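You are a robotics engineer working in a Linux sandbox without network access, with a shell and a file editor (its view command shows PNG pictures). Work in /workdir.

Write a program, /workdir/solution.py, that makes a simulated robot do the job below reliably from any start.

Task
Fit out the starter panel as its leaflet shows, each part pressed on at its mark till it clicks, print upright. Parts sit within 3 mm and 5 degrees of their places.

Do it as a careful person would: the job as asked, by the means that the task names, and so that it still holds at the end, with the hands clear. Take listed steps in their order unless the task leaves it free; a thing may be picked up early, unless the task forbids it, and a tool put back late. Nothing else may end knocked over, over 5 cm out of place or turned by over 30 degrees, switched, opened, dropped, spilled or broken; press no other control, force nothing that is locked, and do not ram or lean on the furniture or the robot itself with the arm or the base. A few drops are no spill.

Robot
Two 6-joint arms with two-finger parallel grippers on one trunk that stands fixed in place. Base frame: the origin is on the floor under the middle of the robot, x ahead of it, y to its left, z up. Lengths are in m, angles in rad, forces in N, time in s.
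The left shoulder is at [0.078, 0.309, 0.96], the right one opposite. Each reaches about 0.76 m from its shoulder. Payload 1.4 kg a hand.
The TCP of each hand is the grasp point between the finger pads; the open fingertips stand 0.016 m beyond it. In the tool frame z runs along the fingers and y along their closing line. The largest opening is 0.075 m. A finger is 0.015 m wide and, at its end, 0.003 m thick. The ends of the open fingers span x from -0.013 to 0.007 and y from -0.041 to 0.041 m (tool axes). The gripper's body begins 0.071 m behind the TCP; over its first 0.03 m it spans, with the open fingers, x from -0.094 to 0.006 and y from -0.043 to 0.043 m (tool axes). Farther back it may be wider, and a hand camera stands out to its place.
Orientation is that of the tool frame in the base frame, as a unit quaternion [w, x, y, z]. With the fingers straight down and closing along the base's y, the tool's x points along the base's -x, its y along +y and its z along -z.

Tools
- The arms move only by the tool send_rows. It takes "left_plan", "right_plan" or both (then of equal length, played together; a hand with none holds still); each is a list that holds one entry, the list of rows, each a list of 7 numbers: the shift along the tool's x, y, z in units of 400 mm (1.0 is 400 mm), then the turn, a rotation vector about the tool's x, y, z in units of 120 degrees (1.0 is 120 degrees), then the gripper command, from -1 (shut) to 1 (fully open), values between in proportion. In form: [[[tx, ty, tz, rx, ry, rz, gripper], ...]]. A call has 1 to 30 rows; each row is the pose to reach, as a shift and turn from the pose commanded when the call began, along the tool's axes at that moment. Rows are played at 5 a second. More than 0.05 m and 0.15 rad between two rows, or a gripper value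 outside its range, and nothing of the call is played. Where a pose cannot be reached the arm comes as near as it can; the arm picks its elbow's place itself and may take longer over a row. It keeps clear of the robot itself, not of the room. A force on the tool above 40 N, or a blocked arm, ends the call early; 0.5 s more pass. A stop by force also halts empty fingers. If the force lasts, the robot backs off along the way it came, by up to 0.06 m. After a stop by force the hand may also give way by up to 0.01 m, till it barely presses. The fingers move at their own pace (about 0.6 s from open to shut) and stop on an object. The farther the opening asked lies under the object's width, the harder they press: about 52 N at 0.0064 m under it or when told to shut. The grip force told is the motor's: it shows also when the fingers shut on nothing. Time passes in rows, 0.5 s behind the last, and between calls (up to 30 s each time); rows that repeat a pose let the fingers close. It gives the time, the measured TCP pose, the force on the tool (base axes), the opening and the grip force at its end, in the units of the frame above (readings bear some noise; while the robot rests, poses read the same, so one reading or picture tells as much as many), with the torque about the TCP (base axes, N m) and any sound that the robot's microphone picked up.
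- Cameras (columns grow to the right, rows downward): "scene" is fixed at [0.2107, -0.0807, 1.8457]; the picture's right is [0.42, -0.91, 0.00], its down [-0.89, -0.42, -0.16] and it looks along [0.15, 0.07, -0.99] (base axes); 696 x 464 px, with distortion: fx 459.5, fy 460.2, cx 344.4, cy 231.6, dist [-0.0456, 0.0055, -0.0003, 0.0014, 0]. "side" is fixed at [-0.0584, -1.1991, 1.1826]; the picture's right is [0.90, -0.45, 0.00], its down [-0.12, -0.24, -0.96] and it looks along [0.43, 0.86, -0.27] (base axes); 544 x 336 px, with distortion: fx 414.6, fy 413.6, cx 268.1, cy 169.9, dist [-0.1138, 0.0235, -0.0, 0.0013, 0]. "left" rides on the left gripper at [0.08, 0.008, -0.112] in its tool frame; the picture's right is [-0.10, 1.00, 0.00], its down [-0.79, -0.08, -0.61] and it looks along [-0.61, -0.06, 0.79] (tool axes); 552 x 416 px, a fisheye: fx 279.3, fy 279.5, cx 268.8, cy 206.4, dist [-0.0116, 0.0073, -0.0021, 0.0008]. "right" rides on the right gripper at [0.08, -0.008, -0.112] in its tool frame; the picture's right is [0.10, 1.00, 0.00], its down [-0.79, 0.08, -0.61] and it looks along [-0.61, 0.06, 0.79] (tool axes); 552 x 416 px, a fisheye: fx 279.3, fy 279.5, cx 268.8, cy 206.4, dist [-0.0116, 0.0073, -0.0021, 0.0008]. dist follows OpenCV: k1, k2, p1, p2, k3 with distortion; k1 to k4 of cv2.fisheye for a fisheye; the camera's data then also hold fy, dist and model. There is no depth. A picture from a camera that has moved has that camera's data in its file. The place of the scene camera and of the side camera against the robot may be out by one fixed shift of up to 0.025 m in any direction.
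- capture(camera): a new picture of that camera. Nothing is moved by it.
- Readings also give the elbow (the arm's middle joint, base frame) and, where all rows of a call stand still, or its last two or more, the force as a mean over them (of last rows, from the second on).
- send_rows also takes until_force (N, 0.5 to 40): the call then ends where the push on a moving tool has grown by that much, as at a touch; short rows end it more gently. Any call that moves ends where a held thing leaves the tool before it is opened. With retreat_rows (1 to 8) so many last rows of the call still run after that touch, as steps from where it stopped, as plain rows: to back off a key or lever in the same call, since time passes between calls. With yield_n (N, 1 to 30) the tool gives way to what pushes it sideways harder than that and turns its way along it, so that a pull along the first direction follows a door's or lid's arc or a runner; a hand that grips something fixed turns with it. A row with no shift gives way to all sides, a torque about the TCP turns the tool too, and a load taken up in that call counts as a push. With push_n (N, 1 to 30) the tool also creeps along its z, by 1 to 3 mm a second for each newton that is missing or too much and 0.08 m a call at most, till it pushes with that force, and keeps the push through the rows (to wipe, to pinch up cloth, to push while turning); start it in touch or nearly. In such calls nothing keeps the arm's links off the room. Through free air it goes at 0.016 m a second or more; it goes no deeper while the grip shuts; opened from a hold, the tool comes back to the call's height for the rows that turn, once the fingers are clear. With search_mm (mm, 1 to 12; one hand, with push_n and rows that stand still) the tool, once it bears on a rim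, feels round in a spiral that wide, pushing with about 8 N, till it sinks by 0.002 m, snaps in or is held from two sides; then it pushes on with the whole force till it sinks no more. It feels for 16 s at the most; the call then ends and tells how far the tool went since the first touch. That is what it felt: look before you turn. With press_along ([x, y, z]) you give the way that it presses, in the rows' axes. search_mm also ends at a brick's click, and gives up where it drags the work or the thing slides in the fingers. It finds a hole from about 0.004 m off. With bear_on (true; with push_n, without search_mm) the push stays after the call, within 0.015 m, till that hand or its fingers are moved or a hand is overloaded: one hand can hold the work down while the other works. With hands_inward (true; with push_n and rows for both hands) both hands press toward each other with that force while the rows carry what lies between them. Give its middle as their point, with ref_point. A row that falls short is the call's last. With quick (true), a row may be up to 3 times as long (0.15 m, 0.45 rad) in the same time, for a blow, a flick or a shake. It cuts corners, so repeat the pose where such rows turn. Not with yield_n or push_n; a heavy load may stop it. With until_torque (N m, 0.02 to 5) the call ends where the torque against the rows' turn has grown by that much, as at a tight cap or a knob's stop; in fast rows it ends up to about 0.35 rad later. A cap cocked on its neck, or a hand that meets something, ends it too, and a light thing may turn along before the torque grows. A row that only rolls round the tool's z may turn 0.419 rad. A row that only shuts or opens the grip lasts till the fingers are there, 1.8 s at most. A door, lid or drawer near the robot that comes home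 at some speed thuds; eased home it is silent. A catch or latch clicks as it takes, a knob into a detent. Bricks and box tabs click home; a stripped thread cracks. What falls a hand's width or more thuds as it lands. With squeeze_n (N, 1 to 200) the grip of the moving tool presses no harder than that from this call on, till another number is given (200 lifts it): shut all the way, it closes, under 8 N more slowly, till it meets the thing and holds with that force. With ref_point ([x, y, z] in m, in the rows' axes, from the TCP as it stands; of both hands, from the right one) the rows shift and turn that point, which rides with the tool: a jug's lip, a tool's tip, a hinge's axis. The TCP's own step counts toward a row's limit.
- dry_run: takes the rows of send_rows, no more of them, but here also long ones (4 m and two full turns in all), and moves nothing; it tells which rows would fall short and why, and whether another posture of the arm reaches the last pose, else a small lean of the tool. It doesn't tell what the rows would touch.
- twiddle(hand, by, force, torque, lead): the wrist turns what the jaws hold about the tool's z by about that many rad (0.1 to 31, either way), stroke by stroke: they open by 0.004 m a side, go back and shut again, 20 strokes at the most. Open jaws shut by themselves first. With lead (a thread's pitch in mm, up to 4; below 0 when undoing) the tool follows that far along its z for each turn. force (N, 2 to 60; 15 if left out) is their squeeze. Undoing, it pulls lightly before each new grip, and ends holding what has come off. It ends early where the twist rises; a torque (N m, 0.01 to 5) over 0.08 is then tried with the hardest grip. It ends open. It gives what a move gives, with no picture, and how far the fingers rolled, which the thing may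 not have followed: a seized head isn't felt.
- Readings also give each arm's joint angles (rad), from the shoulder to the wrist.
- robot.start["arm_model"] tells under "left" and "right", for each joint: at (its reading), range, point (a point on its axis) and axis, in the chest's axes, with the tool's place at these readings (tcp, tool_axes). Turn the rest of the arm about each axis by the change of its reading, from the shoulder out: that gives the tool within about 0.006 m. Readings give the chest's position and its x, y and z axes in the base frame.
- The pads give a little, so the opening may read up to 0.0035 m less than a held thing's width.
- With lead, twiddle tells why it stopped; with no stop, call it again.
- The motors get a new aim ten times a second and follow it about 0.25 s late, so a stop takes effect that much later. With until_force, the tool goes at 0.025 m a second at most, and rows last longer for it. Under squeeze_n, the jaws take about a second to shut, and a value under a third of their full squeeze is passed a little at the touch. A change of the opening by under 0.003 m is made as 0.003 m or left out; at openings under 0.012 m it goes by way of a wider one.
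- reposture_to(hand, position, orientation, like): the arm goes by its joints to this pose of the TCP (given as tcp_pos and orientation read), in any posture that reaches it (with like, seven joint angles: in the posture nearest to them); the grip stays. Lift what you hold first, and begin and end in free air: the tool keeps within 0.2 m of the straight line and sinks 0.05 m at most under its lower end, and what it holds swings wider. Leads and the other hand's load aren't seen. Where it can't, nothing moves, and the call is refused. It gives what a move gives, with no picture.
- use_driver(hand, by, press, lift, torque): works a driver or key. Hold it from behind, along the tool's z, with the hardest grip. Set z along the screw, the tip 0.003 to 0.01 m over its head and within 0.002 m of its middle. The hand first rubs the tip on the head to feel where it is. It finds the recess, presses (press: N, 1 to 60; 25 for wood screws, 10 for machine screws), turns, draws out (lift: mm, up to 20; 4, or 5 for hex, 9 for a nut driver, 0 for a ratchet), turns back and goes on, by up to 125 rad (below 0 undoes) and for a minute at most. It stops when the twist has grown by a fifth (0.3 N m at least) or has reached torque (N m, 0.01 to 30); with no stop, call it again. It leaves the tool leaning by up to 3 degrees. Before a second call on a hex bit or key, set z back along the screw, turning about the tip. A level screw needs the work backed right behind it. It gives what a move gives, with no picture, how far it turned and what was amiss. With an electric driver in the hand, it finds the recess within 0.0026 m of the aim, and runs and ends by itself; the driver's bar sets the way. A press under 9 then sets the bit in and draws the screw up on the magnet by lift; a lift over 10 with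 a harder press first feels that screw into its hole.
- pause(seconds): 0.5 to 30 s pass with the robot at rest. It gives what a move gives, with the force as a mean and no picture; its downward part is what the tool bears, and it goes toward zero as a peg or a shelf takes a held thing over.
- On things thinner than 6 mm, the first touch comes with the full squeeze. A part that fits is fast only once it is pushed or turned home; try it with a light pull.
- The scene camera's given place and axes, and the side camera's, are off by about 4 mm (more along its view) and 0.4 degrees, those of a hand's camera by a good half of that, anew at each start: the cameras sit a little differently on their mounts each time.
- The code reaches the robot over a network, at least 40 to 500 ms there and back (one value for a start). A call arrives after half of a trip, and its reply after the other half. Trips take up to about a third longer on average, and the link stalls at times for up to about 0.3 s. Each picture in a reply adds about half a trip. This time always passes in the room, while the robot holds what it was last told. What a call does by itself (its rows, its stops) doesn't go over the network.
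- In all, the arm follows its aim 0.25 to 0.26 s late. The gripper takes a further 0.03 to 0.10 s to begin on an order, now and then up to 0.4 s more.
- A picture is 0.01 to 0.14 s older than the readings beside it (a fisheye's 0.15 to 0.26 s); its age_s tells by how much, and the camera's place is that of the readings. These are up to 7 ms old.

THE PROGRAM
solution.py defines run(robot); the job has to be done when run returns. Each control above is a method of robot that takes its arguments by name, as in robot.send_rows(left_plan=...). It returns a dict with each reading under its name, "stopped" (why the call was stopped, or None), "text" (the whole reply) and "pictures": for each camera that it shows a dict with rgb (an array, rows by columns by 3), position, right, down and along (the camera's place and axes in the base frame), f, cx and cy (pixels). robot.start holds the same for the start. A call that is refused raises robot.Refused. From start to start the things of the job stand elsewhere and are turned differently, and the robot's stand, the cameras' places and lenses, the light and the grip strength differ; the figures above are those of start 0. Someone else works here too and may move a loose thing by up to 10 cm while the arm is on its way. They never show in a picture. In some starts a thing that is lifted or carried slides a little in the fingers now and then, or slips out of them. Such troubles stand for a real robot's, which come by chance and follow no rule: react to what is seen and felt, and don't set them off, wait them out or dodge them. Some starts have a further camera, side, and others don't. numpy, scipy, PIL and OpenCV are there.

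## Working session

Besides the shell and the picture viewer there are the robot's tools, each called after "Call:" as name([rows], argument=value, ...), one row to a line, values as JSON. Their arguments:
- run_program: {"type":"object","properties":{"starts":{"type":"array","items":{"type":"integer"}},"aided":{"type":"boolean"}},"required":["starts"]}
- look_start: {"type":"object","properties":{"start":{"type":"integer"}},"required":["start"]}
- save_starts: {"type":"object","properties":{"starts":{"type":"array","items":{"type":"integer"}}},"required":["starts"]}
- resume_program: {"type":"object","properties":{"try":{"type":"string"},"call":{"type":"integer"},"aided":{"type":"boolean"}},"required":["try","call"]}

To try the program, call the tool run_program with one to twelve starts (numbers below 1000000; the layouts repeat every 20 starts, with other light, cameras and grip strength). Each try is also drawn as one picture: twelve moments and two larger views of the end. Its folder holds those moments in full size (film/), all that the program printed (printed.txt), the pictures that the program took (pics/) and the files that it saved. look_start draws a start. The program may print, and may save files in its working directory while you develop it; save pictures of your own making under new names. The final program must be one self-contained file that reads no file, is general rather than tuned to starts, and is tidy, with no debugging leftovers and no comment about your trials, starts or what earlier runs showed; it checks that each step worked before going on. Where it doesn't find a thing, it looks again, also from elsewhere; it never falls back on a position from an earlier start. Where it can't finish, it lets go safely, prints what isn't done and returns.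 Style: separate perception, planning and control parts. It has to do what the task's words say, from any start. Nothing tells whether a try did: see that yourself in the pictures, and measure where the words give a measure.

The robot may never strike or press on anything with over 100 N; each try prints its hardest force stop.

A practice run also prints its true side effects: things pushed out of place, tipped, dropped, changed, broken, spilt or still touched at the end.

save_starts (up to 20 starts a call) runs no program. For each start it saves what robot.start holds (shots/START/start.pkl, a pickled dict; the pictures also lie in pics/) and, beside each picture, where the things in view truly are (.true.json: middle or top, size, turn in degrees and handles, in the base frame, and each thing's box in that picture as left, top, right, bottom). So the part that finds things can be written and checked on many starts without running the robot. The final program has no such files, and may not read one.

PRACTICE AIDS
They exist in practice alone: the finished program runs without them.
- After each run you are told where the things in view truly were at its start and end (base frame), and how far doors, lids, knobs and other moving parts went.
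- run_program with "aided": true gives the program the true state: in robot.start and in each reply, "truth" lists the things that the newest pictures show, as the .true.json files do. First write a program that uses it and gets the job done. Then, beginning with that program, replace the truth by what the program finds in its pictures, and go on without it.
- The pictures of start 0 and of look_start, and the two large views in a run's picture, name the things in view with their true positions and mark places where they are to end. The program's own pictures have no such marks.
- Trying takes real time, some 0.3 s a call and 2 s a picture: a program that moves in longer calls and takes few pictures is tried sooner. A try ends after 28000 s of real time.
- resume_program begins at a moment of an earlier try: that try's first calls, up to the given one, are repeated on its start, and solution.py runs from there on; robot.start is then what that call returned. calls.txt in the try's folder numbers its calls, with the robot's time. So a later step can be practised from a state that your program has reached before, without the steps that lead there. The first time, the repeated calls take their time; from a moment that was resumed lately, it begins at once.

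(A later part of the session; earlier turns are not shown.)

```bash
cd /workdir && ls && wc -l src/* && cat src/k_arm.py
```

```text
__pycache__
dev
old
pics
runs
shots
solution.py
src
start0
tmp
    68 src/a_geometry.py
   132 src/b_shapes.py
   141 src/c_kit.py
   139 src/d_robot.py
   220 src/e_vision.py
   160 src/f_calibration.py
   298 src/g_finding.py
   114 src/g_scene.py
   208 src/h_planning.py
   274 src/i_regrasp.py
   208 src/k_arm.py
   477 src/l_skills.py
  2439 total


# =============================================================================
# Control: one arm, steered by its joints
# =============================================================================

class Setback(Exception):
    """A step went wrong in a way that a fresh look and another attempt may mend."""


class Ear:
    """Counts the parts that were heard to click home, less those that were heard to pop off."""

    def __init__(self):
        self.count = 0

    def listen(self, reply):
        for sound in re.findall("snap|click|pop", str(reply.get("heard"))):
            self.count += -1 if sound == "pop" else 1


class Lag:
    """How far ahead of the soft, sticky joints their aims have to be; learnt from moves through free air.

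    The unknowns, six of each: the joints' friction, their droop, and an offset of the commanded pose."""

    FRICTION = np.array([3.5, 5.5, 7, 9.5, 10.5, 11]) * 0.001
    SIGMA = np.r_[0.3 * FRICTION, [0.003] * 6, [0.7 * MM] * 3, [0.002] * 3]
    FRICTION_BY_LOAD = np.array([0.1, 0.125, 0.1, 0.08, 0.11, 0.1])
    DROOP_BY_WEIGHT = np.array([0, 0.03, 0, 0, 0.06, 0])

    def __init__(self, kinematics):
        self.kinematics = kinematics
        self.values, self.covariance = np.r_[self.FRICTION, np.zeros(12)], np.diag(self.SIGMA ** 2)

    def _slopes(self, q, direction):
        return np.c_[np.diag(direction), np.eye(6), np.linalg.pinv(self.kinematics.jacobian(q, PAD))]

    def lead(self, q, direction, torques):
        """For joints to move in these directions (0: to rest easy) while they put these torques on a load."""
        weight = self.kinematics.weight_torques(q)
        effort = torques - self.DROOP_BY_WEIGHT * weight + direction * self.FRICTION_BY_LOAD * np.abs(weight - torques)
        return self._slopes(q, direction) @ self.values + effort / JOINT_STIFFNESS

    def learn(self, q, direction, surprise):
        slopes, surprise = self._slopes(q, direction)[direction != 0], surprise[direction != 0]
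        noise = (slopes[:, 12:] * self.SIGMA[12:] ** 2) @ slopes[:, 12:].T + 0.0015 ** 2 * np.eye(len(slopes))
        self.covariance += np.diag((0.07 * self.SIGMA) ** 2)
        spread = slopes @ self.covariance @ slopes.T
        misfit = surprise @ np.linalg.solve(spread + noise, surprise)
        gain = self.covariance @ slopes.T @ np.linalg.inv(spread + noise * max(misfit / 12, 1) ** 2)
        self.values += gain @ surprise
        self.covariance -= gain @ slopes @ self.covariance


class Arm:
    """Sends rows that make the joints follow given angles."""

    REST = np.zeros(6)

    def __init__(self, robot, hand, ear):
        self.robot, self.hand, self.ear = robot, hand, ear
        self.kinematics = Kinematics(hand)
        self.lag, self.calibration, self.correction = Lag(self.kinematics), None, pose()
        self.q, self.drift, self.torques = np.zeros((3, 6))
        self.aim, self.opening, self.burden = None, FULL_GAP, 0.0
        self.read(robot.start)

    def read(self, reply):
        """Take in a reply.  The joints read in coarse steps; the places of the tool and the elbow refine them."""
        w, *xyz = reply[self.hand + "_orientation"]
        self.told = pose(Rotation.from_quat([*xyz, w]).as_matrix(), reply[self.hand + "_tcp_pos"])
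        q = self.kinematics.refine(np.delete(reply[self.hand + "_joint angles"], 2), self.told[:3, 3], reply[self.hand + "_elbow"])
        self.drift = np.clip(self.drift + (q - self.q) / 0.002, -1, 1)
        self.q, self.gap = q, reply[self.hand + "_finger_gap"]
        self.ear.listen(reply)

    @property
    def tool(self):
        """The tool's pose in the world, as corrected by the last picture."""
        return self.correction @ self.calibration.tool(self.q, self.drift, self.torques)

    @property
    def centred(self):
        """The readings with each joint in the middle of its play."""
        return self.q - self._play(self.q, self.drift)

    def joints(self, tool):
        return self.calibration.joints(inverse(self.correction) @ tool)

    def jacobian(self, point):
        return self.calibration.jacobian(self.q, point)

    def _play(self, q, direction):
        return self.calibration.true_angles(q) - self.calibration.true_angles(q, direction) if self.calibration else 0

    def _aim(self, q, direction):
        lifting = self.burden * self.kinematics.jacobian(q, PAD)[2]
        return q + self._play(q, direction) + self.lag.lead(q, direction, self.torques + lifting)

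    def _resume(self):
        """Command the pose that the arm has, so that rows count from a known pose again."""
        self.aim, T = self.q, self.kinematics.forward(self.q)
        x, y, z, w = Rotation.from_matrix(T[:3, :3]).as_quat().tolist()
        with contextlib.suppress(self.robot.Refused):
            self.read(self.robot.reposture_to(hand=self.hand, position=T[:3, 3].tolist(), orientation=[w, x, y, z],
                                              like=np.insert(self.q, 2, 0).tolist()))

    def _send(self, aims, pace=1.0):
        """Lead the joints' aims through these angles, at that share of the top speed."""
        if self.aim is None:
            self._resume()
        steps, last = [], self.aim
        for aim in np.clip(aims, JOINT_LOW + 0.003, JOINT_HIGH - 0.003):
            poses = self.kinematics.forward(np.linspace(last, aim, 9))
            moves = np.linalg.inv(poses[:-1]) @ poses[1:]
            size = max(np.linalg.norm(moves[:, :3, 3], axis=1).max() / 0.046,
                       np.linalg.norm(rotvec(moves[:, :3, :3]), axis=1).max() / 0.135)
            steps += list(np.linspace(last, aim, int(8 * size / pace) + 2)[1:])
            last = aim
        for first in range(0, len(steps), 20):
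            chunk = steps[first:first + 20]
            moves = inverse(self.kinematics.forward(self.aim)) @ self.kinematics.forward(chunk)
            rows = np.c_[moves[:, :3, 3] / 0.4, rotvec(moves[:, :3, :3]) / np.radians(120),
                         np.full(len(chunk), np.clip(2 * self.opening / FULL_GAP - 1, -1, 1))]
            try:
                reply = self.robot.send_rows(**{self.hand + "_plan": [rows.tolist()]})
            except self.robot.Refused as refusal:
                raise Setback(f"the {self.hand} arm refused a move: {refusal}") from None
            self.read(reply)
            self.aim = chunk[-1]
            if reply["stopped"] or any("out of reach" in key for key in reply):
                self.aim, self.torques = None, self.REST
                raise Setback(f"the {self.hand} arm fell short: {reply['stopped'] or 'out of reach'}")

    def follow(self, waypoints, pace=1.0):
        """Move through free air along these readings."""
        self.torques = self.REST
        aims, last = [], self.centred
        for q in waypoints:
            travel = q - last
            direction = np.clip(travel / 0.004, -1, 1)
            under_way = last + travel * min(0.03 / (np.abs(travel).max() + 1e-9), 0.3)
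            aims += [self._aim(under_way, direction), self._aim(q, direction)]
            last = q
        self._send(aims + aims[-1:] * 2, pace)
        note(follow=(self.hand, last - travel, last, self.aim, self.q))
        note("f%.1f" % (apart(self.kinematics.forward(last), self.kinematics.forward(self.centred))[0] * 1000), end=" ")
        if np.abs(travel).max() > 0.2:
            self.lag.learn(last, direction * (np.abs(travel) > 0.015), last - self.centred)

    def _step(self, step, urge=0.0, pace=1.0):
        """Move some joints a little, with an extra urge against sticking, while the others rest."""
        before = self.centred
        self._send([self._aim(before + step + urge * np.sign(step), np.sign(step))] * 2, pace)
        note(nudge=(self.hand, before, before + step, self.aim, self.centred))
        return (self.centred - before) * np.sign(step) < 0.4 * np.abs(step)

    def steer(self, tool, tolerance, limit=5 * MM, point=PAD, weights=PLAIN_WEIGHTS):
        """Go slowly to a nearby pose, till a point of the tool frame misses its place by a weighted twist this small."""
        q, urge = self.joints(tool), np.zeros(6)
        if np.abs(q - self.q).max() > 0.7:
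            raise Setback(f"the {self.hand} hand's goal has moved too far")
        if self.torques.any() or np.linalg.norm(PLAIN_WEIGHTS @ self.jacobian(point) @ (q - self.centred)) > 6 * MM:
            self.follow([q], 0.35)
        for enough in [tolerance] * 6 + [max(tolerance, 3 * MM)] * 4:
            jacobian = weights @ self.jacobian(point)
            error = jacobian @ (q - self.centred)
            step = plan_nudge(jacobian, error)
            note("%.1f" % (np.linalg.norm(error) * 1000), end=" ")
            if not enough < np.linalg.norm(error) < 15 * MM or not step.any() or urge.max() > 0.007:
                break
            urge += 0.0025 * self._step(step, urge)
        if np.linalg.norm(jacobian @ (q - self.centred)) > limit:
            raise Setback(f"something is in the way of the {self.hand} hand")

    def lower(self, point, height):
        """Lower a point of the tool frame by the shoulder alone, so that its way there is certain."""
        step = SHOULDER * max(height / -self.jacobian(point)[2, 1], LEAST_STEPS[1])
        if self._step(step).any():
            self._step(step, 0.005)

    def stir(self, point, offset):
        """Urge a point of the tool frame round a place beside it in a narrowing spiral, so lightly that anything stops it."""
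        spiral = np.r_[0.3, 0.65, np.linspace(1, 0, 38)] * np.exp(1j * np.linspace(0, 7 * np.pi, 40))
        jacobian = self.jacobian(point)[:2]
        compliance = jacobian * LIGHT_JOINTS / JOINT_STIFFNESS
        forces = 1.3 * np.c_[spiral.real, spiral.imag] + np.clip(np.linalg.solve(compliance @ jacobian.T, offset), -1, 1)
        steps = forces @ compliance
        self._send([self._aim(self.centred + step, np.sign(change)) for step, change in zip(steps, np.diff(steps, axis=0, prepend=0))])

    def press(self, point, force):
        """Bear with this force (world axes) on what a point of the tool frame rests on."""
        jacobian = self.jacobian(point)
        before = self.calibration.true_angles(self.q, self.drift, self.torques)
        self.torques = force @ jacobian[:3]
        give = self.calibration.true_angles(self.q, self.drift, self.torques) - before
        self._step(SHOULDER * (max(jacobian[2] @ give, 0) / -jacobian[2, 1] + 0.002), pace=0.3)

    def relax(self):
        self.torques = self.REST
        self._step(self.REST, pace=0.3)

    def grip(self, opening):
        if self.torques.any():
            self.relax()
        self.opening = opening
        self._send([self._aim(self.centred, self.REST)] * 5)
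```

```bash
cd /workdir && cat src/i_regrasp.py
```

```text
# =============================================================================
# Planning: which hand takes a part how, and where it sets it down to take it anew
# =============================================================================

HOVER = 0.05
JAW_ROOM, SHOULDER_ROOM, FINGER_SLIP = 14 * MM, 4 * MM, 3 * MM
HARDEST_PRESS = 31.0

# `reach` is the tool's pose in the part's frame before the fingers shut, `grasp` after.
Hold = collections.namedtuple("Hold", "hand reach opening grasp width")
Move = collections.namedtuple("Move", "part hold destination pressing cost")

# Fingers that come in askew turn the part square as they shut: (degrees, change of the tool's pose).
SKEWS = [(0, pose())] + [(abs(angle), shift(PAD) @ pose(about(axis, angle)) @ shift(-PAD))
                         for axis in (X, Z) for angle in (-18, -9, 9, 18)]


def way_out(tools):
    """Upwards, as nearly as the open fingers can leave a part that way."""
    closing = tools[..., :3, 1]
    return unit(Z - closing * closing[..., 2:])


def approach(part, hold, height, aside):
    """A tool pose on the way to a hold: so high over it, and so far towards the part's top."""
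    tool = part.T @ shift(aside * Z) @ hold.reach
    return shift(height * way_out(tool)) @ tool


class Planner:
    """Finds the easiest chain of picks and set-downs that brings one part to a goal."""

    MOVE_COST = 2.0

    def __init__(self, calibrations, obstacles, part, hold=None):
        """`hold` tells how the part is in a hand already."""
        self.spaces = {hand: Space(calibrations[hand], obstacles) for hand in HANDS}
        self.obstacles, self.part, self.hold, self.grasps = obstacles, part, hold, grasps_of(part.kind)
        self.attitude = max(ATTITUDES, key=lambda attitude: attitude[2] @ part.T[2, :3])

    def strain(self, hand, tools, widths, pressing=False, grace=0.0, degrees=0):
        """How awkward each tool pose is for an arm; infinite where it can't be had, even with `grace` less room."""
        space = self.spaces[hand]
        calibration, openings = space.calibration, self._opening(widths, degrees)
        strain = np.full(len(tools), np.inf)
        index = np.flatnonzero((tools[:, 2, 2] < -0.25) & (np.abs(tools[:, 2, 1]) < 0.7))
        above = tools[index]
        above[:, :3, 3] += HOVER * way_out(above)
        q, q_above = calibration.joints(tools[index]), calibration.joints(above)
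        slack = np.minimum(joint_slack(q), joint_slack(q_above) + 0.03)
        if pressing:
            aims = q - HARDEST_PRESS * calibration.jacobian(q, PAD)[:, 2] / JOINT_STIFFNESS
            slack = np.minimum(slack, joint_slack(aims) + 0.08)
        keep = slack > (0.03 if grace else 0.09)
        if keep.any():
            index, q, q_above, slack = index[keep], q[keep], q_above[keep], slack[keep]
            centres, radii, own = space.spheres(q, openings[index])
            near = own < 0.03
            if near.any():
                own[near] = np.minimum(own[near], space.spheres(q_above[near], openings[index][near])[2])
            ground = room(centres, radii, [BOARD, TABLE], 0.012)
            things = np.minimum(np.maximum(own, own / 4), room(centres, radii, self.obstacles, 0.018))
            cost = np.exp(-ground / (3 * MM)) + 2 * np.exp(-slack / 0.15) + 6 * (1 + tools[index, 2, :3] @ LINE_OF_SIGHT) ** 2
            lean = 1 + tools[index, 2, 2]
            if pressing:
                edges = finger_edges(tools[index], widths[index])
                things = np.minimum(things, room(edges, 0.5 * MM, self.obstacles, 0.018))
                ground = np.minimum(ground, room(edges - FINGER_SLIP * Z, MM, self.obstacles, 0.012))
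                cost += 5 * lean + 70 * lean ** 2 + 3 * np.exp((JOINT_LOW[2] - q[:, 2]) / 0.3)
            else:
                hidden = room(carry(tools[index], np.linspace(HAND_CAMERA, PAD, 10)[1:-1]), 0, self.obstacles, 3 * MM) < 2 * MM
                cost += 1.5 * lean + 3 * hidden
            lack = np.maximum(np.maximum(-ground, 0.5 * MM - things), 0)
            cost += 2.5 * np.exp(-things / (4 * MM)) + 6 * lack / MM
            strain[index] = np.where(lack < grace + (0.2 if pressing else 1.2) * MM, cost, np.inf)
        return strain

    def allows(self, hold):
        """Whether a hold, chosen earlier, will still do."""
        tools, widths = (self.part.T @ hold.reach)[None], np.array([hold.opening - JAW_ROOM])
        return np.isfinite(self.strain(hold.hand, tools, widths, grace=2 * MM)[0])

    def can_press(self, seat):
        """Whether the part can be pressed on as it lies in the hand."""
        return np.isfinite(self._first_move(seat[None], None, 0, True).cost)

    def _table(self, hand, poses, columns, pressing=False):
        """Strain of the chosen grasps (a mask) on the part at each pose."""
        table = np.full((len(poses), len(self.grasps.T)), np.inf, np.float32)
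        index = np.flatnonzero(np.broadcast_to(columns, len(self.grasps.T)))
        batch = 2500 // (len(index) + 1) + 1
        for first in range(0, len(poses) if len(index) else 0, batch):
            tools = poses[first:first + batch, None] @ self.grasps.T[index]
            widths = np.tile(self.grasps.width[index], len(tools))
            table[first:first + batch, index] = self.strain(hand, tools.reshape(-1, 4, 4), widths, pressing).reshape(len(tools), -1)
        if pressing:
            table += 80 * np.hypot(*carry(self.grasps.T, PAD[None])[:, 0, :2].T)
        return table

    def picks(self):
        """For each hand and grasp, the cost of taking the part from where it is, and the skew to do it with."""
        picks = {}
        for hand in HANDS:
            costs = []
            for degrees, skew in SKEWS:
                tools, openings = self.part.T @ self.grasps.T @ skew, self._opening(self.grasps.width, degrees)
                cost = self.strain(hand, tools, self.grasps.width, degrees=degrees) + self.grasps.cost + self.MOVE_COST
                index = np.flatnonzero(np.isfinite(cost))
                if len(index):
                    cost[index] += self._pick_hazards(tools[index], openings[index], degrees)
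                costs.append(cost)
            picks[hand] = np.min(costs, 0), np.argmin(costs, 0)
        return picks

    def _pick_hazards(self, tools, openings, degrees):
        """The cost of a hold like one that has failed, and of coming in askew."""
        cost = np.zeros(len(tools))
        for reach in self.part.fumbled:
            cost += 3 * (np.abs(carry(tools - self.part.T @ reach, np.array([PAD, HAND_CAMERA]))).max((1, 2)) < 0.025)
        if degrees:
            clear = room(hand_centres(tools, openings), HAND_MARGINS, [self.part], 5 * MM)
            cost += np.where(clear > 1.5 * MM, 1.5 + 0.1 * degrees + 2 * np.exp(-clear / (2 * MM)), np.inf)
        return cost

    @staticmethod
    def _opening(width, degrees):
        return np.minimum(width + JAW_ROOM + 0.4 * MM * degrees, FULL_GAP)

    @property
    def easiest_pick(self):
        return self.MOVE_COST if self.hold else min(costs.min() for costs, _ in self.picks.values())

    def easiest_press(self, hand, seat):
        return self._table(hand, self._twins(seat), True, True).min()

    def _twins(self, T):
        """The poses in which the part looks the same as in this one."""
        return np.array([T, T @ HALF_TURN][:1 + self.part.kind.symmetric])

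    def _usable(self, hand):
        """The grasps that a first move may have."""
        return False if self.hold else np.isfinite(self.picks[hand][0])

    def _first_move(self, poses, tables, to_go, pressing):
        """The best move to one of some poses, each with a cost that is still to come."""
        if self.hold:
            widths, grace = np.full(len(poses), self.hold.width), (1 if pressing else 3) * MM
            costs = to_go + self.strain(self.hold.hand, poses @ self.hold.grasp, widths, pressing, grace)
            return Move(self.part, self.hold, poses[costs.argmin()], pressing, costs.min() + self.MOVE_COST)
        moves = []
        for hand, (picks, skews) in self.picks.items():
            costs = picks + tables[hand] + to_go[:, None]
            row, column = np.unravel_index(costs.argmin(), costs.shape)
            grasp, width, (degrees, skew) = self.grasps.T[column], self.grasps.width[column], SKEWS[skews[column]]
            hold = Hold(hand, grasp @ skew, self._opening(width, degrees), grasp, width)
            moves.append(Move(self.part, hold, poses[row], pressing, costs.min()))
        return min(moves, key=lambda move: move.cost)

    def resting_poses(self, attitudes, count=12):
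        """Poses on free spots of the board, and their costs for being cramped or for having been tried."""
        shape = self.part.shape
        spots = np.array([(side * x, y, BOARD_Z) for side in SIDES
                          for x in np.arange(0.135, 0.331, 0.015) for y in np.arange(-0.165, 0.1, 0.015)])
        free = room(spots[:, None] + 0.01 * Z, 0, self.obstacles, 0.1)
        merit = np.minimum(free, 0.08) - 0.1 * remoteness(spots)
        poses = []
        for number in range(count):
            spot = spots[merit.argmax()]
            merit[np.linalg.norm(spots - spot, axis=1) < 0.07] = -1
            for attitude, yaw in itertools.product(attitudes, range(10 * (number % 3), 360, 30)):
                T = pose(about(Z, yaw) @ attitude, spot) @ shift(-shape.middle)
                poses.append(shift((BOARD_Z - apply(T, shape.corners)[:, 2].min()) * Z) @ T)
        poses = np.array(poses)
        points = carry(poses, shape.edge_points[::3])
        gaps = room(points, 0, self.obstacles)
        keep = (gaps > 8 * MM) & (BOARD.distance(points * (1.01, 1.02, 0) + BOARD_Z * Z).max(1) < 0.1 * MM)
        keep[gaps.argmax()] = True
        costs = 3 * np.exp(-gaps / (8 * MM))
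        for T in self.part.visited:
            for twin in self._twins(T):
                costs += 4 * (np.abs(points - apply(twin, shape.edge_points[::3])).max((1, 2)) < 0.02)
        return poses[keep], costs[keep]

    def towards(self, seat):
        """The next move that brings the part towards being pressed on at a seat; its cost is infinite if none does."""
        goals = self._twins(seat)
        ends = {hand: self._table(hand, goals, True, True) for hand in HANDS}
        best = self._first_move(goals, ends, np.zeros(len(goals)), True)
        floor = min(ends[hand].min() for hand in HANDS) + self.easiest_pick
        for stops, attitudes in ((1, ATTITUDES[:1]), (2, [np.eye(3), self.attitude]), (3, ATTITUDES[:5])):
            if np.isinf(floor) or best.cost < floor + stops * (self.MOVE_COST + 2.5):
                break
            poses, cramped = self.resting_poses(attitudes)
            tables = {hand: self._table(hand, poses, self._usable(hand) | np.isfinite(ends[hand]).any(0) | (stops > 1))
                      for hand in HANDS}
            ahead = {hand: ends[hand].min(0) for hand in HANDS}
            for _ in range(stops):
                to_go = cramped + self.MOVE_COST + np.min(
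                    [(tables[hand] + (self.grasps.cost + ahead[hand])).min(1) for hand in HANDS], 0)
                ahead = {hand: np.minimum(ahead[hand], (tables[hand] + to_go[:, None]).min(0)) for hand in HANDS}
            best = min(best, self._first_move(poses, tables, to_go, False), key=lambda move: move.cost)
        return best

    def aside(self, seat):
        """The move that sets the part down on a free and handy spot, standing if it can, and not next to a seat."""
        poses, costs = self.resting_poses([np.eye(3), self.attitude])
        tables = {hand: self._table(hand, poses, self._usable(hand)) for hand in HANDS}
        spots = poses[:, :3, 3]
        costs += 10 * remoteness(spots) + 5 * (poses[:, 2, 2] < 0.9) + 30 * np.maximum(0.18 - np.linalg.norm(spots - seat[:3, 3], axis=1), 0)
        return self._first_move(poses, tables, costs, False)

    def onward(self, step):
        """Towards a step's seat if the part is the one for it and its print has been read, else aside."""
        return self.towards(step.seat) if self.part.kind is step.kind and self.part.print_known else self.aside(step.seat)


def remoteness(points):
    """How far points are from the places beside the panel where the hands work best."""
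    return np.hypot(np.abs(points[:, 0]) - 0.22, points[:, 1] + 0.03)


def plan_seat(scene, step, seat):
    """A seat as it suits the part under it or to its left, and how much farther left the part could go."""
    if step.base:
        base = scene.fitted_for(step.base)
        upright = base.T if base.T[0, 0] > 0 else base.T @ HALF_TURN
        change = to_twist(inverse(seat) @ upright @ inverse(step.base.seat) @ seat)
        return seat @ from_twist(change * (1, 1, 0, 0, 0, 1)), np.inf
    if step.kind is COVER:
        return seat, np.inf
    edges = [(part.corners[:, 0].max() + apply(part.step.seat, part.shape.high)[0]) / 2
             for part in scene.fitted if abs(part.middle[1] - seat[1, 3]) < 0.02]
    limit = max(edges + [FIXED_STOP[1] * MM]) - apply(seat, step.kind.shape.corners)[:, 0].min()
    aside = np.clip(limit + 0.1 * MM, -0.3 * MM, 0.9 * MM)
    return shift(aside * X) @ seat, aside - limit


def plan_step(calibrations, scene, step, spared=()):
    """The next move for a step of the leaflet, or None.  It may be that of another part: one that is in the
    way, or that this step would shut in.  `spared` are parts that were already moved for such a reason."""
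    def planner(part, *without, more=()):
        return Planner(calibrations, scene.obstacles(part, *without) + list(more), part)

    def shut_in(other):
        return planner(other, more=[ghost]).easiest_pick > max(planner(other).easiest_pick + 1, 6)

    def hinders(other, part):
        hand, rest = HANDS[int(part.middle[0] > 0)], [loose for loose in scene.loose if loose is not other]
        return planner(part, *rest).easiest_press(hand, seat) > planner(part, *scene.loose).easiest_press(hand, seat) + 5

    def first_aside(parts):
        moves = (planner(part).aside(seat) for part in parts)
        return next((move for move in moves if np.isfinite(move.cost)), None)

    kind, seat = step.kind, step.seat
    ghost = Body(kind.shape, seat)
    others = [part for part in scene.loose if part not in spared]
    candidates = [part for part in scene.loose if overlap(part, [ghost]) > MM] or [part for part in scene.loose if part.kind is kind]
    if not candidates:
        return None
    move = first_aside(other for other in nearby(ghost, others, 0.12) if other.kind is not kind and shut_in(other))
    if move:
        return move
    move = min((planner(part).onward(step) for part in candidates), key=lambda move: move.cost + 10 * (not move.part.print_known))
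    if not (move.pressing and move.cost < 12):
        move = first_aside(other for other in nearby(ghost, others, 0.15) if other is not move.part and hinders(other, move.part)) or move
    if np.isfinite(move.cost):
        return move
    crowd = [(np.isinf(planner(part, other).easiest_pick), other.distance(part.middle), other)
             for part in candidates for other in nearby(part, others, 0.08) + nearby(ghost, others, 0.15) if other is not part]
    return first_aside(other for *_, other in sorted(crowd, key=lambda entry: entry[:2]))
```

```bash
cd /workdir && cat src/l_skills.py
```

```text
# =============================================================================
# Control: looking, picking, setting down and pressing on
# =============================================================================

EMPTY_GAP = 3 * MM
THIN_ALLOWANCE = 0.4 * MM * X  # for the left arm, which draws thin parts a little its way as it presses
DITHERS = np.array([(0, 0, 0), (-1, 0.4, 0), (1, -0.4, 0), (-0.5, -0.7, 0), (0.5, 0.7, 0)]) * MM


class Workcell:
    """Both arms and the scene.  One arm works at a time, while the other is parked."""

    def __init__(self, robot):
        self.robot, self.scene, self.ear = robot, Scene(), Ear()
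        self.arms = {hand: Arm(robot, hand, self.ear) for hand in HANDS}
        self.arm = self.arms["left"]
        self.load = self.hold = None
        self.suspects, self.astray = [], False
        self.stand, self.stand_offsets = inverse(pose(about(Z, -90), (0.45, 0, 0.74))), {}
        self.random = np.random.default_rng(0)

    @property
    def foot(self):
        """The held part's origin in the tool frame."""
        return inverse(self.hold.grasp)[:3, 3]

    @property
    def clicks(self):
        """Above zero once the held part has clicked, below zero if a fitted part has come off."""
        return self.ear.count - len(self.scene.fitted)

    @property
    def calibrations(self):
        return {hand: arm.calibration for hand, arm in self.arms.items()}

    def planner(self):
        """A planner for the part in the hand."""
        return Planner(self.calibrations, self.scene.obstacles(self.load), self.load, self.hold)

    # ---- getting about

    def space(self, arm, wary=False):
        """What an arm has to keep clear of; `wary` adds all places where an unseen part may be."""
        return Space(arm.calibration, self.scene.obstacles(self.load) + [UNSURVEYED] * wary)

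    def use(self, hand):
        if self.arm is not self.arms[hand]:
            self.park()
            self.arm = self.arms[hand]
            self.arm.aim = None
        return self.arm

    def park(self):
        if np.abs(self.arm.q - PARKED).max() > 0.1:
            self.travel(PARKED)

    def travel(self, q, wary=False):
        arm = self.arm
        load = Body(self.load.shape, inverse(self.hold.grasp)) if self.load else None
        way = self.space(arm, wary).route(arm.q, q, max(arm.gap, arm.opening), load)
        if way is None:
            raise Setback(f"the {arm.hand} arm has no free way")
        arm.correction = pose()
        arm.follow(way, 0.7 if load else 1.0)

    def back_off(self):
        """Raise the hand a little, as far as the arm's reach and the robot's own body let it."""
        arm = self.arm
        q = np.array([arm.joints(shift(share * HOVER * way_out(arm.tool)) @ arm.tool) for share in (1, 0.7, 0.4)])
        free = (joint_slack(q) > 0) & (self.space(arm).spheres(q, arm.gap)[2] > -5 * MM)
        if free.any():
            arm.follow([q[free.argmax()]], 0.35)

    # ---- looking

    def look(self):
        """A picture from the working hand, placed in the world."""
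        arm, calibration = self.arm, self.arm.calibration
        arm.correction = pose()
        view = View(self.robot.capture(camera=arm.hand)["pictures"][arm.hand], arm.tool @ calibration.mount)
        view.block_hand(arm.tool, arm.gap)
        self.place_load()
        note(before=view.T)
        fit, holds = self.scene.register(view, 2 * calibration.doubt(arm.q))
        if holds:
            calibration.learn(arm.q, arm.drift, view.T, fit.information)
        arm.correction = view.T @ inverse(calibration.mount) @ inverse(arm.tool)
        self.place_load()
        note(look=(self, view))
        if self.scene.parts and fit.weight.sum() > 60 and fit.match < 0.33:
            self.astray = True
            raise Setback("the panel isn't where it was")
        return view

    def place_load(self):
        if self.load:
            self.load.T = self.arm.tool @ inverse(self.hold.grasp)

    def allow_shift(self, distance):
        for calibration in self.calibrations.values():
            calibration.loosen(distance)

    def look_at(self, point, distance, merit):
        """Look at a point from the viewpoint that a function of the readings and lines of sight rates best."""
        for extra in (0, 0.04, 0.08):
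            q, sights = self.space(self.arm, True).viewpoints(np.array(point), distance + extra)
            if len(q):
                self.arm.opening = FULL_GAP
                self.travel(q[merit(q, sights).argmax()], True)
                return [self.look()]
        return []

    def find_panel(self, *searches):
        """With the arms parked, place the robot roughly in the world, by the fixed camera."""
        picture = self.robot.capture(camera="scene")["pictures"]["scene"]
        for search in searches:
            self.stand = inverse(search_panel(View(picture, self.stand @ camera_pose(picture)), *search)) @ self.stand

    def find_panel_again(self):
        """Find out how the board has been moved."""
        self.back_off()
        self.park()
        self.find_panel((0.15, [0], range(-30, 31, 4), 12 * MM), (0.03, [0], np.arange(-3, 3.1, 0.5), 4 * MM))
        self.scene.leave_behind(self.stand @ self.stand_offsets[self.arm.hand] @ inverse(self.arm.calibration.base))
        for hand, calibration in self.calibrations.items():
            note("  RELOCATE", to_twist(self.stand @ self.stand_offsets[hand] @ inverse(calibration.base)) * 1000)
            calibration.relocate(self.stand @ self.stand_offsets[hand])
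        self.astray = False

    def calibrate(self, hand):
        """Look at the panel in postures as unlike each other as may be."""
        arm, postures, views = self.use(hand), [], []

        def merit(q, sights):
            novelty = [np.linalg.norm((q - other) * (1, 1, 1, 1, 1, 0.6), axis=1) for other in postures]
            return -4 * sights[:, 2] + (np.min(novelty, 0) if postures else -0.3 * np.abs(q[:, 5]))

        for x, y, distance in ((0, 0, 0.36), (0.03, 0, 0.33)) + ((0.05, -0.03, 0.3),) * 3 + ((0.1, 0, 0.3),):
            views += self.look_at((arm.kinematics.sign * x, y, 0), distance, merit)
            postures.append(arm.q)
        return views

    def scan(self, hand, spots, distance=0.29):
        """Look down on each of these spots; after the first survey, never twice from the same place."""
        arm = self.use(hand)

        def merit(q, sights):
            return -6 * sights[:, 2] - 0.3 * np.abs(q - arm.q).max(1) - 0.5 * np.abs(arm.calibration.tool(q)[:, 0, 0])

        spots = spots + self.random.uniform(-0.025, 0.025, np.shape(spots)) * bool(self.scene.parts)
        return [view for x, y in spots for view in self.look_at((x, y, 0), distance, merit)]

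    def scan_side(self, hand):
        spots = [(0.18, 0.16), (0.19, 0.02), (0.19, -0.13), (0.29, -0.07), (0.29, 0.08), (0.38, 0.14), (0.39, 0), (0.38, -0.14)]
        return self.scan(hand, np.array(spots) * (self.arms[hand].kinematics.sign, 1))

    def start_up(self):
        """Find the panel, learn the arms' errors, and find the parts and the leaflet."""
        mounts = {hand: inverse(arm.told) @ camera_pose(self.robot.start["pictures"][hand]) for hand, arm in self.arms.items()}
        for hand in HANDS:
            self.use(hand).follow([PARKED])
        self.find_panel((0.25, np.arange(-0.1, 0.11, 0.05), range(-30, 31, 5), 12 * MM),
                        (0.03, np.arange(-0.04, 0.041, 0.01), range(-3, 4), 6 * MM))
        for hand, arm in self.arms.items():
            arm.calibration = Calibration(arm.kinematics, self.stand, mounts[hand])
        views = []
        for hand, calibration in self.calibrations.items():
            own = self.calibrate(hand) + self.scan_side(hand)
            calibration.fingertips = find_fingertips(own, calibration.mount)
            calibration.solve()
            self.stand_offsets[hand] = inverse(self.stand) @ calibration.base
            views += own
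        self.scene.leaflet = find_leaflet(views)
        self.scene.revise(views, WHOLE_TABLE)

    def search(self, point, least=0.47):
        """Look anew at the surroundings of a point, and at the whole table if a part stays missing."""
        note("  SEARCH", point * 1000, [k.name for k in self.scene.missing])
        ring = np.array([(0, 0), (0.06, 0.06), (0.06, -0.06), (-0.06, -0.06), (-0.06, 0.06)])
        hand = self.arm.hand if abs(point[0]) < 0.08 else HANDS[int(point[0] > 0)]
        views = self.scan(hand, point[:2] + ring, 0.27)
        self.scene.revise(views, point[:2] + np.outer(SIDES, (0.18, 0.18)))
        if self.scene.missing:
            views += self.scan(hand, 1.3 * ring + (0, -0.03)) + self.scan_side(hand) + self.scan_side(HANDS[hand == HANDS[0]])
            self.scene.revise(views, WHOLE_TABLE, least)

    def watch_load(self):
        """Look how the part lies in the hand, and where that is."""
        view = self.look()
        if self.arm.gap < EMPTY_GAP or not self.scene.track_load(view, self.arm.tool, self.load):
            raise Setback(f"the {self.load.kind.name} doesn't show in the hand as it was taken")
        self.hold = self.hold._replace(grasp=inverse(self.load.T) @ self.arm.tool)
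        note(held_T=self.load.T)
        return view

    def miss(self, T):
        """By what twist, about its own origin and in the world's axes, the held part misses a pose."""
        self.place_load()
        return to_twist(shift(-T[:3, 3]) @ self.load.T @ pose(T[:3, :3].T))

    # ---- handling

    def check_pick(self, part, hold):
        """Look whether a part, and those round it, are still where a hold can take it."""
        view, scene = self.look(), self.scene
        if not scene.confirm([view], part) and scene.shown(view, part) > 0.3:
            raise Setback(f"the {part.kind.name} isn't where it was")
        if not Planner(self.calibrations, scene.obstacles(part), part).allows(hold):
            raise Setback(f"the {part.kind.name} can't be taken that way after all")
        strays = [other for other in scene.strays(view, part.middle) if other not in self.suspects]
        if strays:
            self.suspects += strays
            raise Setback(f"the {strays[0].kind.name} near the {part.kind.name} isn't where it was")

    def grasp(self, part, hold):
        """From above, bring the fingers round a part, clear of its shoulders till the last, and shut them."""
        arm = self.arm
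        arm.steer(approach(part, hold, 14 * MM, SHOULDER_ROOM), 3 * MM)
        self.check_pick(part, hold)
        arm.steer(part.T @ hold.reach, 1.8 * MM)
        slide = to_twist(inverse(part.T @ hold.reach @ shift(PAD)) @ arm.tool @ shift(PAD)) * (1, 0, 1, 0, 1, 0)
        arm.grip(0)
        note("   gap %.1f of %.1f" % (arm.gap * 1000, hold.width * 1000))
        if abs(arm.gap - hold.width) > 4 * MM:
            raise Setback(f"the fingers didn't shut on the {part.kind.name} as they should")
        self.load, self.hold = part, hold._replace(grasp=hold.grasp @ shift(PAD) @ from_twist(slide) @ shift(-PAD))
        arm.burden = part.kind.weight
        part.visited.append(part.T)

    def pick(self, part, hold):
        arm = self.use(hold.hand)
        arm.opening = hold.opening
        self.travel(arm.calibration.joints(approach(part, hold, HOVER, SHOULDER_ROOM)))
        self.check_pick(part, hold)
        try:
            self.grasp(part, hold)
        except Setback:
            arm.grip(hold.opening)
            raise
        finally:
            self.back_off()
        self.watch_load()

    def bring(self, T, tolerance, weights=PLAIN_WEIGHTS, rounds=1):
        """Steer the held part to a nearby pose, and look whether it is there."""
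        for _ in range(rounds):
            self.arm.steer(T @ self.hold.grasp, 0.8 * tolerance, 8 * MM, self.foot, weights)
            self.look()
            note("   at", self.miss(T) * 1000, "%.1f" % (np.linalg.norm(weights @ self.miss(T)) * 1000), held_T=self.load.T)
            if np.linalg.norm(weights @ self.miss(T)) < tolerance:
                break

    def let_go(self):
        self.arm.burden = 0.0
        self.arm.grip(self.arm.gap + JAW_ROOM)
        self.load = self.hold = None
        self.back_off()

    def set_down(self, T):
        arm, part = self.arm, self.load
        self.travel(arm.calibration.joints(shift(HOVER * Z) @ T @ self.hold.grasp))
        try:
            self.bring(shift(7 * MM * Z) @ T, 3 * MM, rounds=2)
        except Setback:
            if self.miss(T)[2] > 18 * MM:
                part.visited.append(T)
                raise
        arm.lower(self.foot, part.corners[:, 2].min() - BOARD_Z)
        arm.press(self.foot, -3 * Z)
        self.place_load()
        self.let_go()
        if not self.scene.confirm([self.look()], part):
            raise Setback(f"the {part.kind.name} didn't stay as it was set down")

    def enter(self, goal, rim, leeway):
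        """Line the held part up just over the rim of its seat, lower it, and feel for the place where it catches."""
        jacobian, size = self.arm.jacobian(self.foot), self.load.shape.size
        slant = 2.5 * MM * jacobian[:3, 1] / jacobian[2, 1]
        slant[0] = max(slant[0], 0.2 * MM - leeway)
        weights = sliding_weights(jacobian, 0.25, (0.02, 0.04, np.clip(2.2 * size[0], 0.025, 0.1)))
        self.bring(shift(rim * Z + slant) @ goal, 0.75 * MM, weights, rounds=3)
        self.arm.lower(self.foot, self.miss(goal)[2] - rim + 3.5 * MM)
        note("   low", self.miss(goal) * 1000)
        self.arm.stir(self.foot, -self.miss(goal)[:2])

    def press_home(self, seat, bias):
        """Press harder and harder, leaning a little towards the middle of the seat, till the part clicks or strays."""
        lean = np.clip(-1500 * self.miss(seat)[:2], -2, 2) + (bias, 0)
        for force in np.linspace(12, HARDEST_PRESS, 4):
            note("   F%.0f" % force, self.miss(seat) * 1000)
            if self.clicks or np.abs(self.miss(seat)[:2]).max() > 6 * MM:
                break
            self.arm.press(self.foot, np.r_[lean, -force])
        note(*["   click at", self.arm.torques @ np.linalg.pinv(self.arm.jacobian(self.foot)[:3])] * (self.clicks > 0))
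        self.arm.relax()

    def stays_down(self, height):
        """Pull at the held part by aiming the soft arm that much higher; tells whether the part holds against that."""
        arm, start = self.arm, self.arm.tool
        arm.follow([arm.joints(shift(height * Z) @ start)], 0.2)
        note("   pull %.0f rose %.1f" % (height * 1000, (arm.tool[2, 3] - start[2, 3]) * 1000))
        if arm.tool[2, 3] - start[2, 3] > 4 * MM + height / 5:
            return False
        arm.relax()
        return True

    def grip_higher(self):
        """Take a part that has caught on its seat a little higher up, in case the fingertips stand on something."""
        arm = self.arm
        arm.grip(arm.gap + 6 * MM)
        with contextlib.suppress(Setback):
            arm.steer(shift(5 * MM * Z) @ self.load.T @ self.hold.grasp, 1.5 * MM)
        arm.grip(0)
        note("   HIGHER", to_twist(inverse(self.hold.grasp) @ inverse(self.load.T) @ arm.tool) * 1000, arm.gap)
        slide = to_twist(inverse(self.load.T @ self.hold.grasp) @ arm.tool) * (1, 0, 1, 0, 1, 0)
        self.hold = self.hold._replace(grasp=self.hold.grasp @ from_twist(slide))

    def press_on(self, step, seat):
        """Press the held part on till it clicks; where it doesn't, lift it off and try again a little to the side."""
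        arm, part = self.arm, self.load
        over, bias = shift(10 * MM * X + HOVER * Z) @ seat, 0.0
        allowance = THIN_ALLOWANCE * (arm.hand == "left" and part.shape.size[0] < 13 * MM)
        self.travel(arm.calibration.joints(over @ self.hold.grasp))
        for dither in DITHERS:
            self.ear.count -= max(self.clicks, 0)
            if self.clicks:
                raise Setback("a fitted part has come off")
            view = self.watch_load()
            if not self.planner().can_press(seat):
                raise Setback(f"the {part.kind.name} has slid in the fingers")
            if step.base:
                self.scene.confirm([view], self.scene.fitted_for(step.base), 0.3)
            goal, leeway = plan_seat(self.scene, step, seat)
            middle = goal if step.base else shift(allowance) @ seat
            note("   goal", to_twist(inverse(seat) @ goal) * 1000, "leeway %.1f" % (leeway * 1000), goal=(goal, step.rim))
            self.bring(shift(4 * MM * X + (step.rim + 8 * MM) * Z) @ goal, 3 * MM)
            self.enter(shift(dither + allowance) @ goal, step.rim, leeway)
            self.press_home(middle, bias)
            if self.clicks > 0:
                break
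            self.look()
            miss = self.miss(goal)[:3]
            note("   stuck", self.miss(goal) * 1000, "bias %.1f" % bias)
            if miss[2] < step.rim - 2.5 * MM:
                bias = np.clip(bias - 1500 * miss[0], -4, 2)
            if np.abs(miss).max() < 3.5 * MM and self.stays_down(15 * MM):
                self.grip_higher()
                self.press_home(middle, bias)
                if self.clicks > 0:
                    break
                if self.stays_down(HOVER):
                    print(f"The {part.kind.name} holds against a hard pull, though no click was heard.")
                    break
            arm.follow([arm.joints(over @ self.hold.grasp)], 0.35)
        else:
            raise Setback(f"the {part.kind.name} didn't click")
        self.leave_on(step)
        self.check_seated(part)
        note("   SEATED", part.kind.name, to_twist(shift(-seat[:3, 3]) @ part.T @ pose(seat[:3, :3].T)) * 1000)

    def leave_on(self, step):
        """Let go of the held part, which is fast on its seat."""
        self.load.T, self.load.step = step.seat, step
        self.ear.count = len(self.scene.fitted)
        self.let_go()

    def check_seated(self, part):
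        """Look whether a part that has clicked has stayed on, from above if the hand hides it."""
        if not self.scene.confirm([self.look()], part):
            views = self.scan(self.arm.hand, part.middle[:2] + np.outer(SIDES, (0.04, 0.02)))
            if any(self.scene.plain_in(view, part) for view in views) and not self.scene.confirm(views, part):
                part.step = None
                raise Setback(f"the {part.kind.name} came off again")

    def carry_out(self, planned, step):
        """Pick a part up and take it where it goes best as it really lies in the hand."""
        part = planned.part
        self.allow_shift(0.7 * MM)
        self.pick(part, planned.hold)
        move = self.planner().onward(step)
        note("   then", move.pressing, "%.1f" % move.cost, move.destination[:3, 3] * 1000, "z", (move.destination @ self.hold.grasp)[:3, 2])
        if np.isinf(move.cost):
            raise Setback(f"the {part.kind.name} lies badly in the hand")
        if move.pressing:
            self.press_on(step, move.destination)
        else:
            self.set_down(move.destination)
            if planned.pressing:
                part.fumbled.append(planned.hold.reach)

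    def recover(self, step):
        """Put things straight between two moves: let go of a part that has clicked, count the fitted part next to
        the work as loose if one has popped, set any other part down, or look for it if the hand has lost it."""
        if self.load and (self.load.step or self.clicks > 0 and np.abs(self.miss(step.seat)[:3]).max() < 10 * MM):
            self.leave_on(step)
        while self.clicks < 0 and self.scene.fitted:
            note("  BLAME")
            min(self.scene.fitted, key=lambda part: part.distance(apply(step.seat, step.kind.shape.middle))).step = None
        if self.astray:
            self.find_panel_again()
        if not self.load:
            return
        self.arm.grip(0)
        if self.arm.gap < EMPTY_GAP:
            self.scene.parts.remove(self.load)
            self.load, self.hold, self.arm.burden = None, None, 0.0
            self.back_off()
            self.search(self.arm.tool[:3, 3])
        else:
            self.back_off()
            with contextlib.suppress(Setback):
                self.watch_load()
            self.set_down(self.planner().aside(step.seat).destination)


# =============================================================================
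# The job
# =============================================================================

def do_step(cell, step, most_moves=24, most_dead_ends=3):
    """Work at one step of the leaflet till it is done or an earlier one has come undone; tells whether it came to that."""
    scene, before = cell.scene, cell.scene.fitted
    spared, doubtful, dead_ends = [], None, 0
    for _ in range(most_moves):
        move = None
        try:
            cell.recover(step)
            if scene.fitted != before or dead_ends > most_dead_ends:
                break
            if doubtful is not None:
                cell.search(doubtful, 0.5 - 0.03 * dead_ends)
                doubtful = None
            move = plan_step(cell.calibrations, scene, step, spared)
            if move:
                note(move=(step, move))
                spared.append(move.part)
                cell.carry_out(move, step)
            else:
                note("  DEAD END")
                doubtful = next((part.middle for part in scene.loose if part.kind is step.kind), np.zeros(3))
                spared, dead_ends = [], dead_ends + 1
        except Setback as setback:
            print(f"Fitting the {step.kind.name}: {setback}.")
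            note("  SETBACK", setback, setback=1)
            cell.allow_shift(3 * MM)
            if move:
                move.part.fumbled.append(move.hold.reach)
                doubtful = None if cell.load else move.part.middle
    return scene.fitted != before


def finish(cell, step):
    """Put down whatever is still in a hand, and take the hands clear."""
    for _ in range(3):
        try:
            cell.recover(step)
            return cell.park()
        except Setback as setback:
            print(f"Clearing the hands: {setback}.")


def run(robot):
    cell, step = Workcell(robot), STEPS[0]
    try:
        cell.start_up()
    except Setback as setback:
        print(f"Looking over the table: {setback}.")
    else:
        for _ in range(2 * len(STEPS)):
            step = cell.scene.open_steps[0]
            if not do_step(cell, step) or not cell.scene.open_steps:
                break
        finish(cell, step)
    left = ", ".join(step.kind.name for step in cell.scene.open_steps)
    print(f"Not fitted: {left}." if left else "The panel is fitted out.")
```

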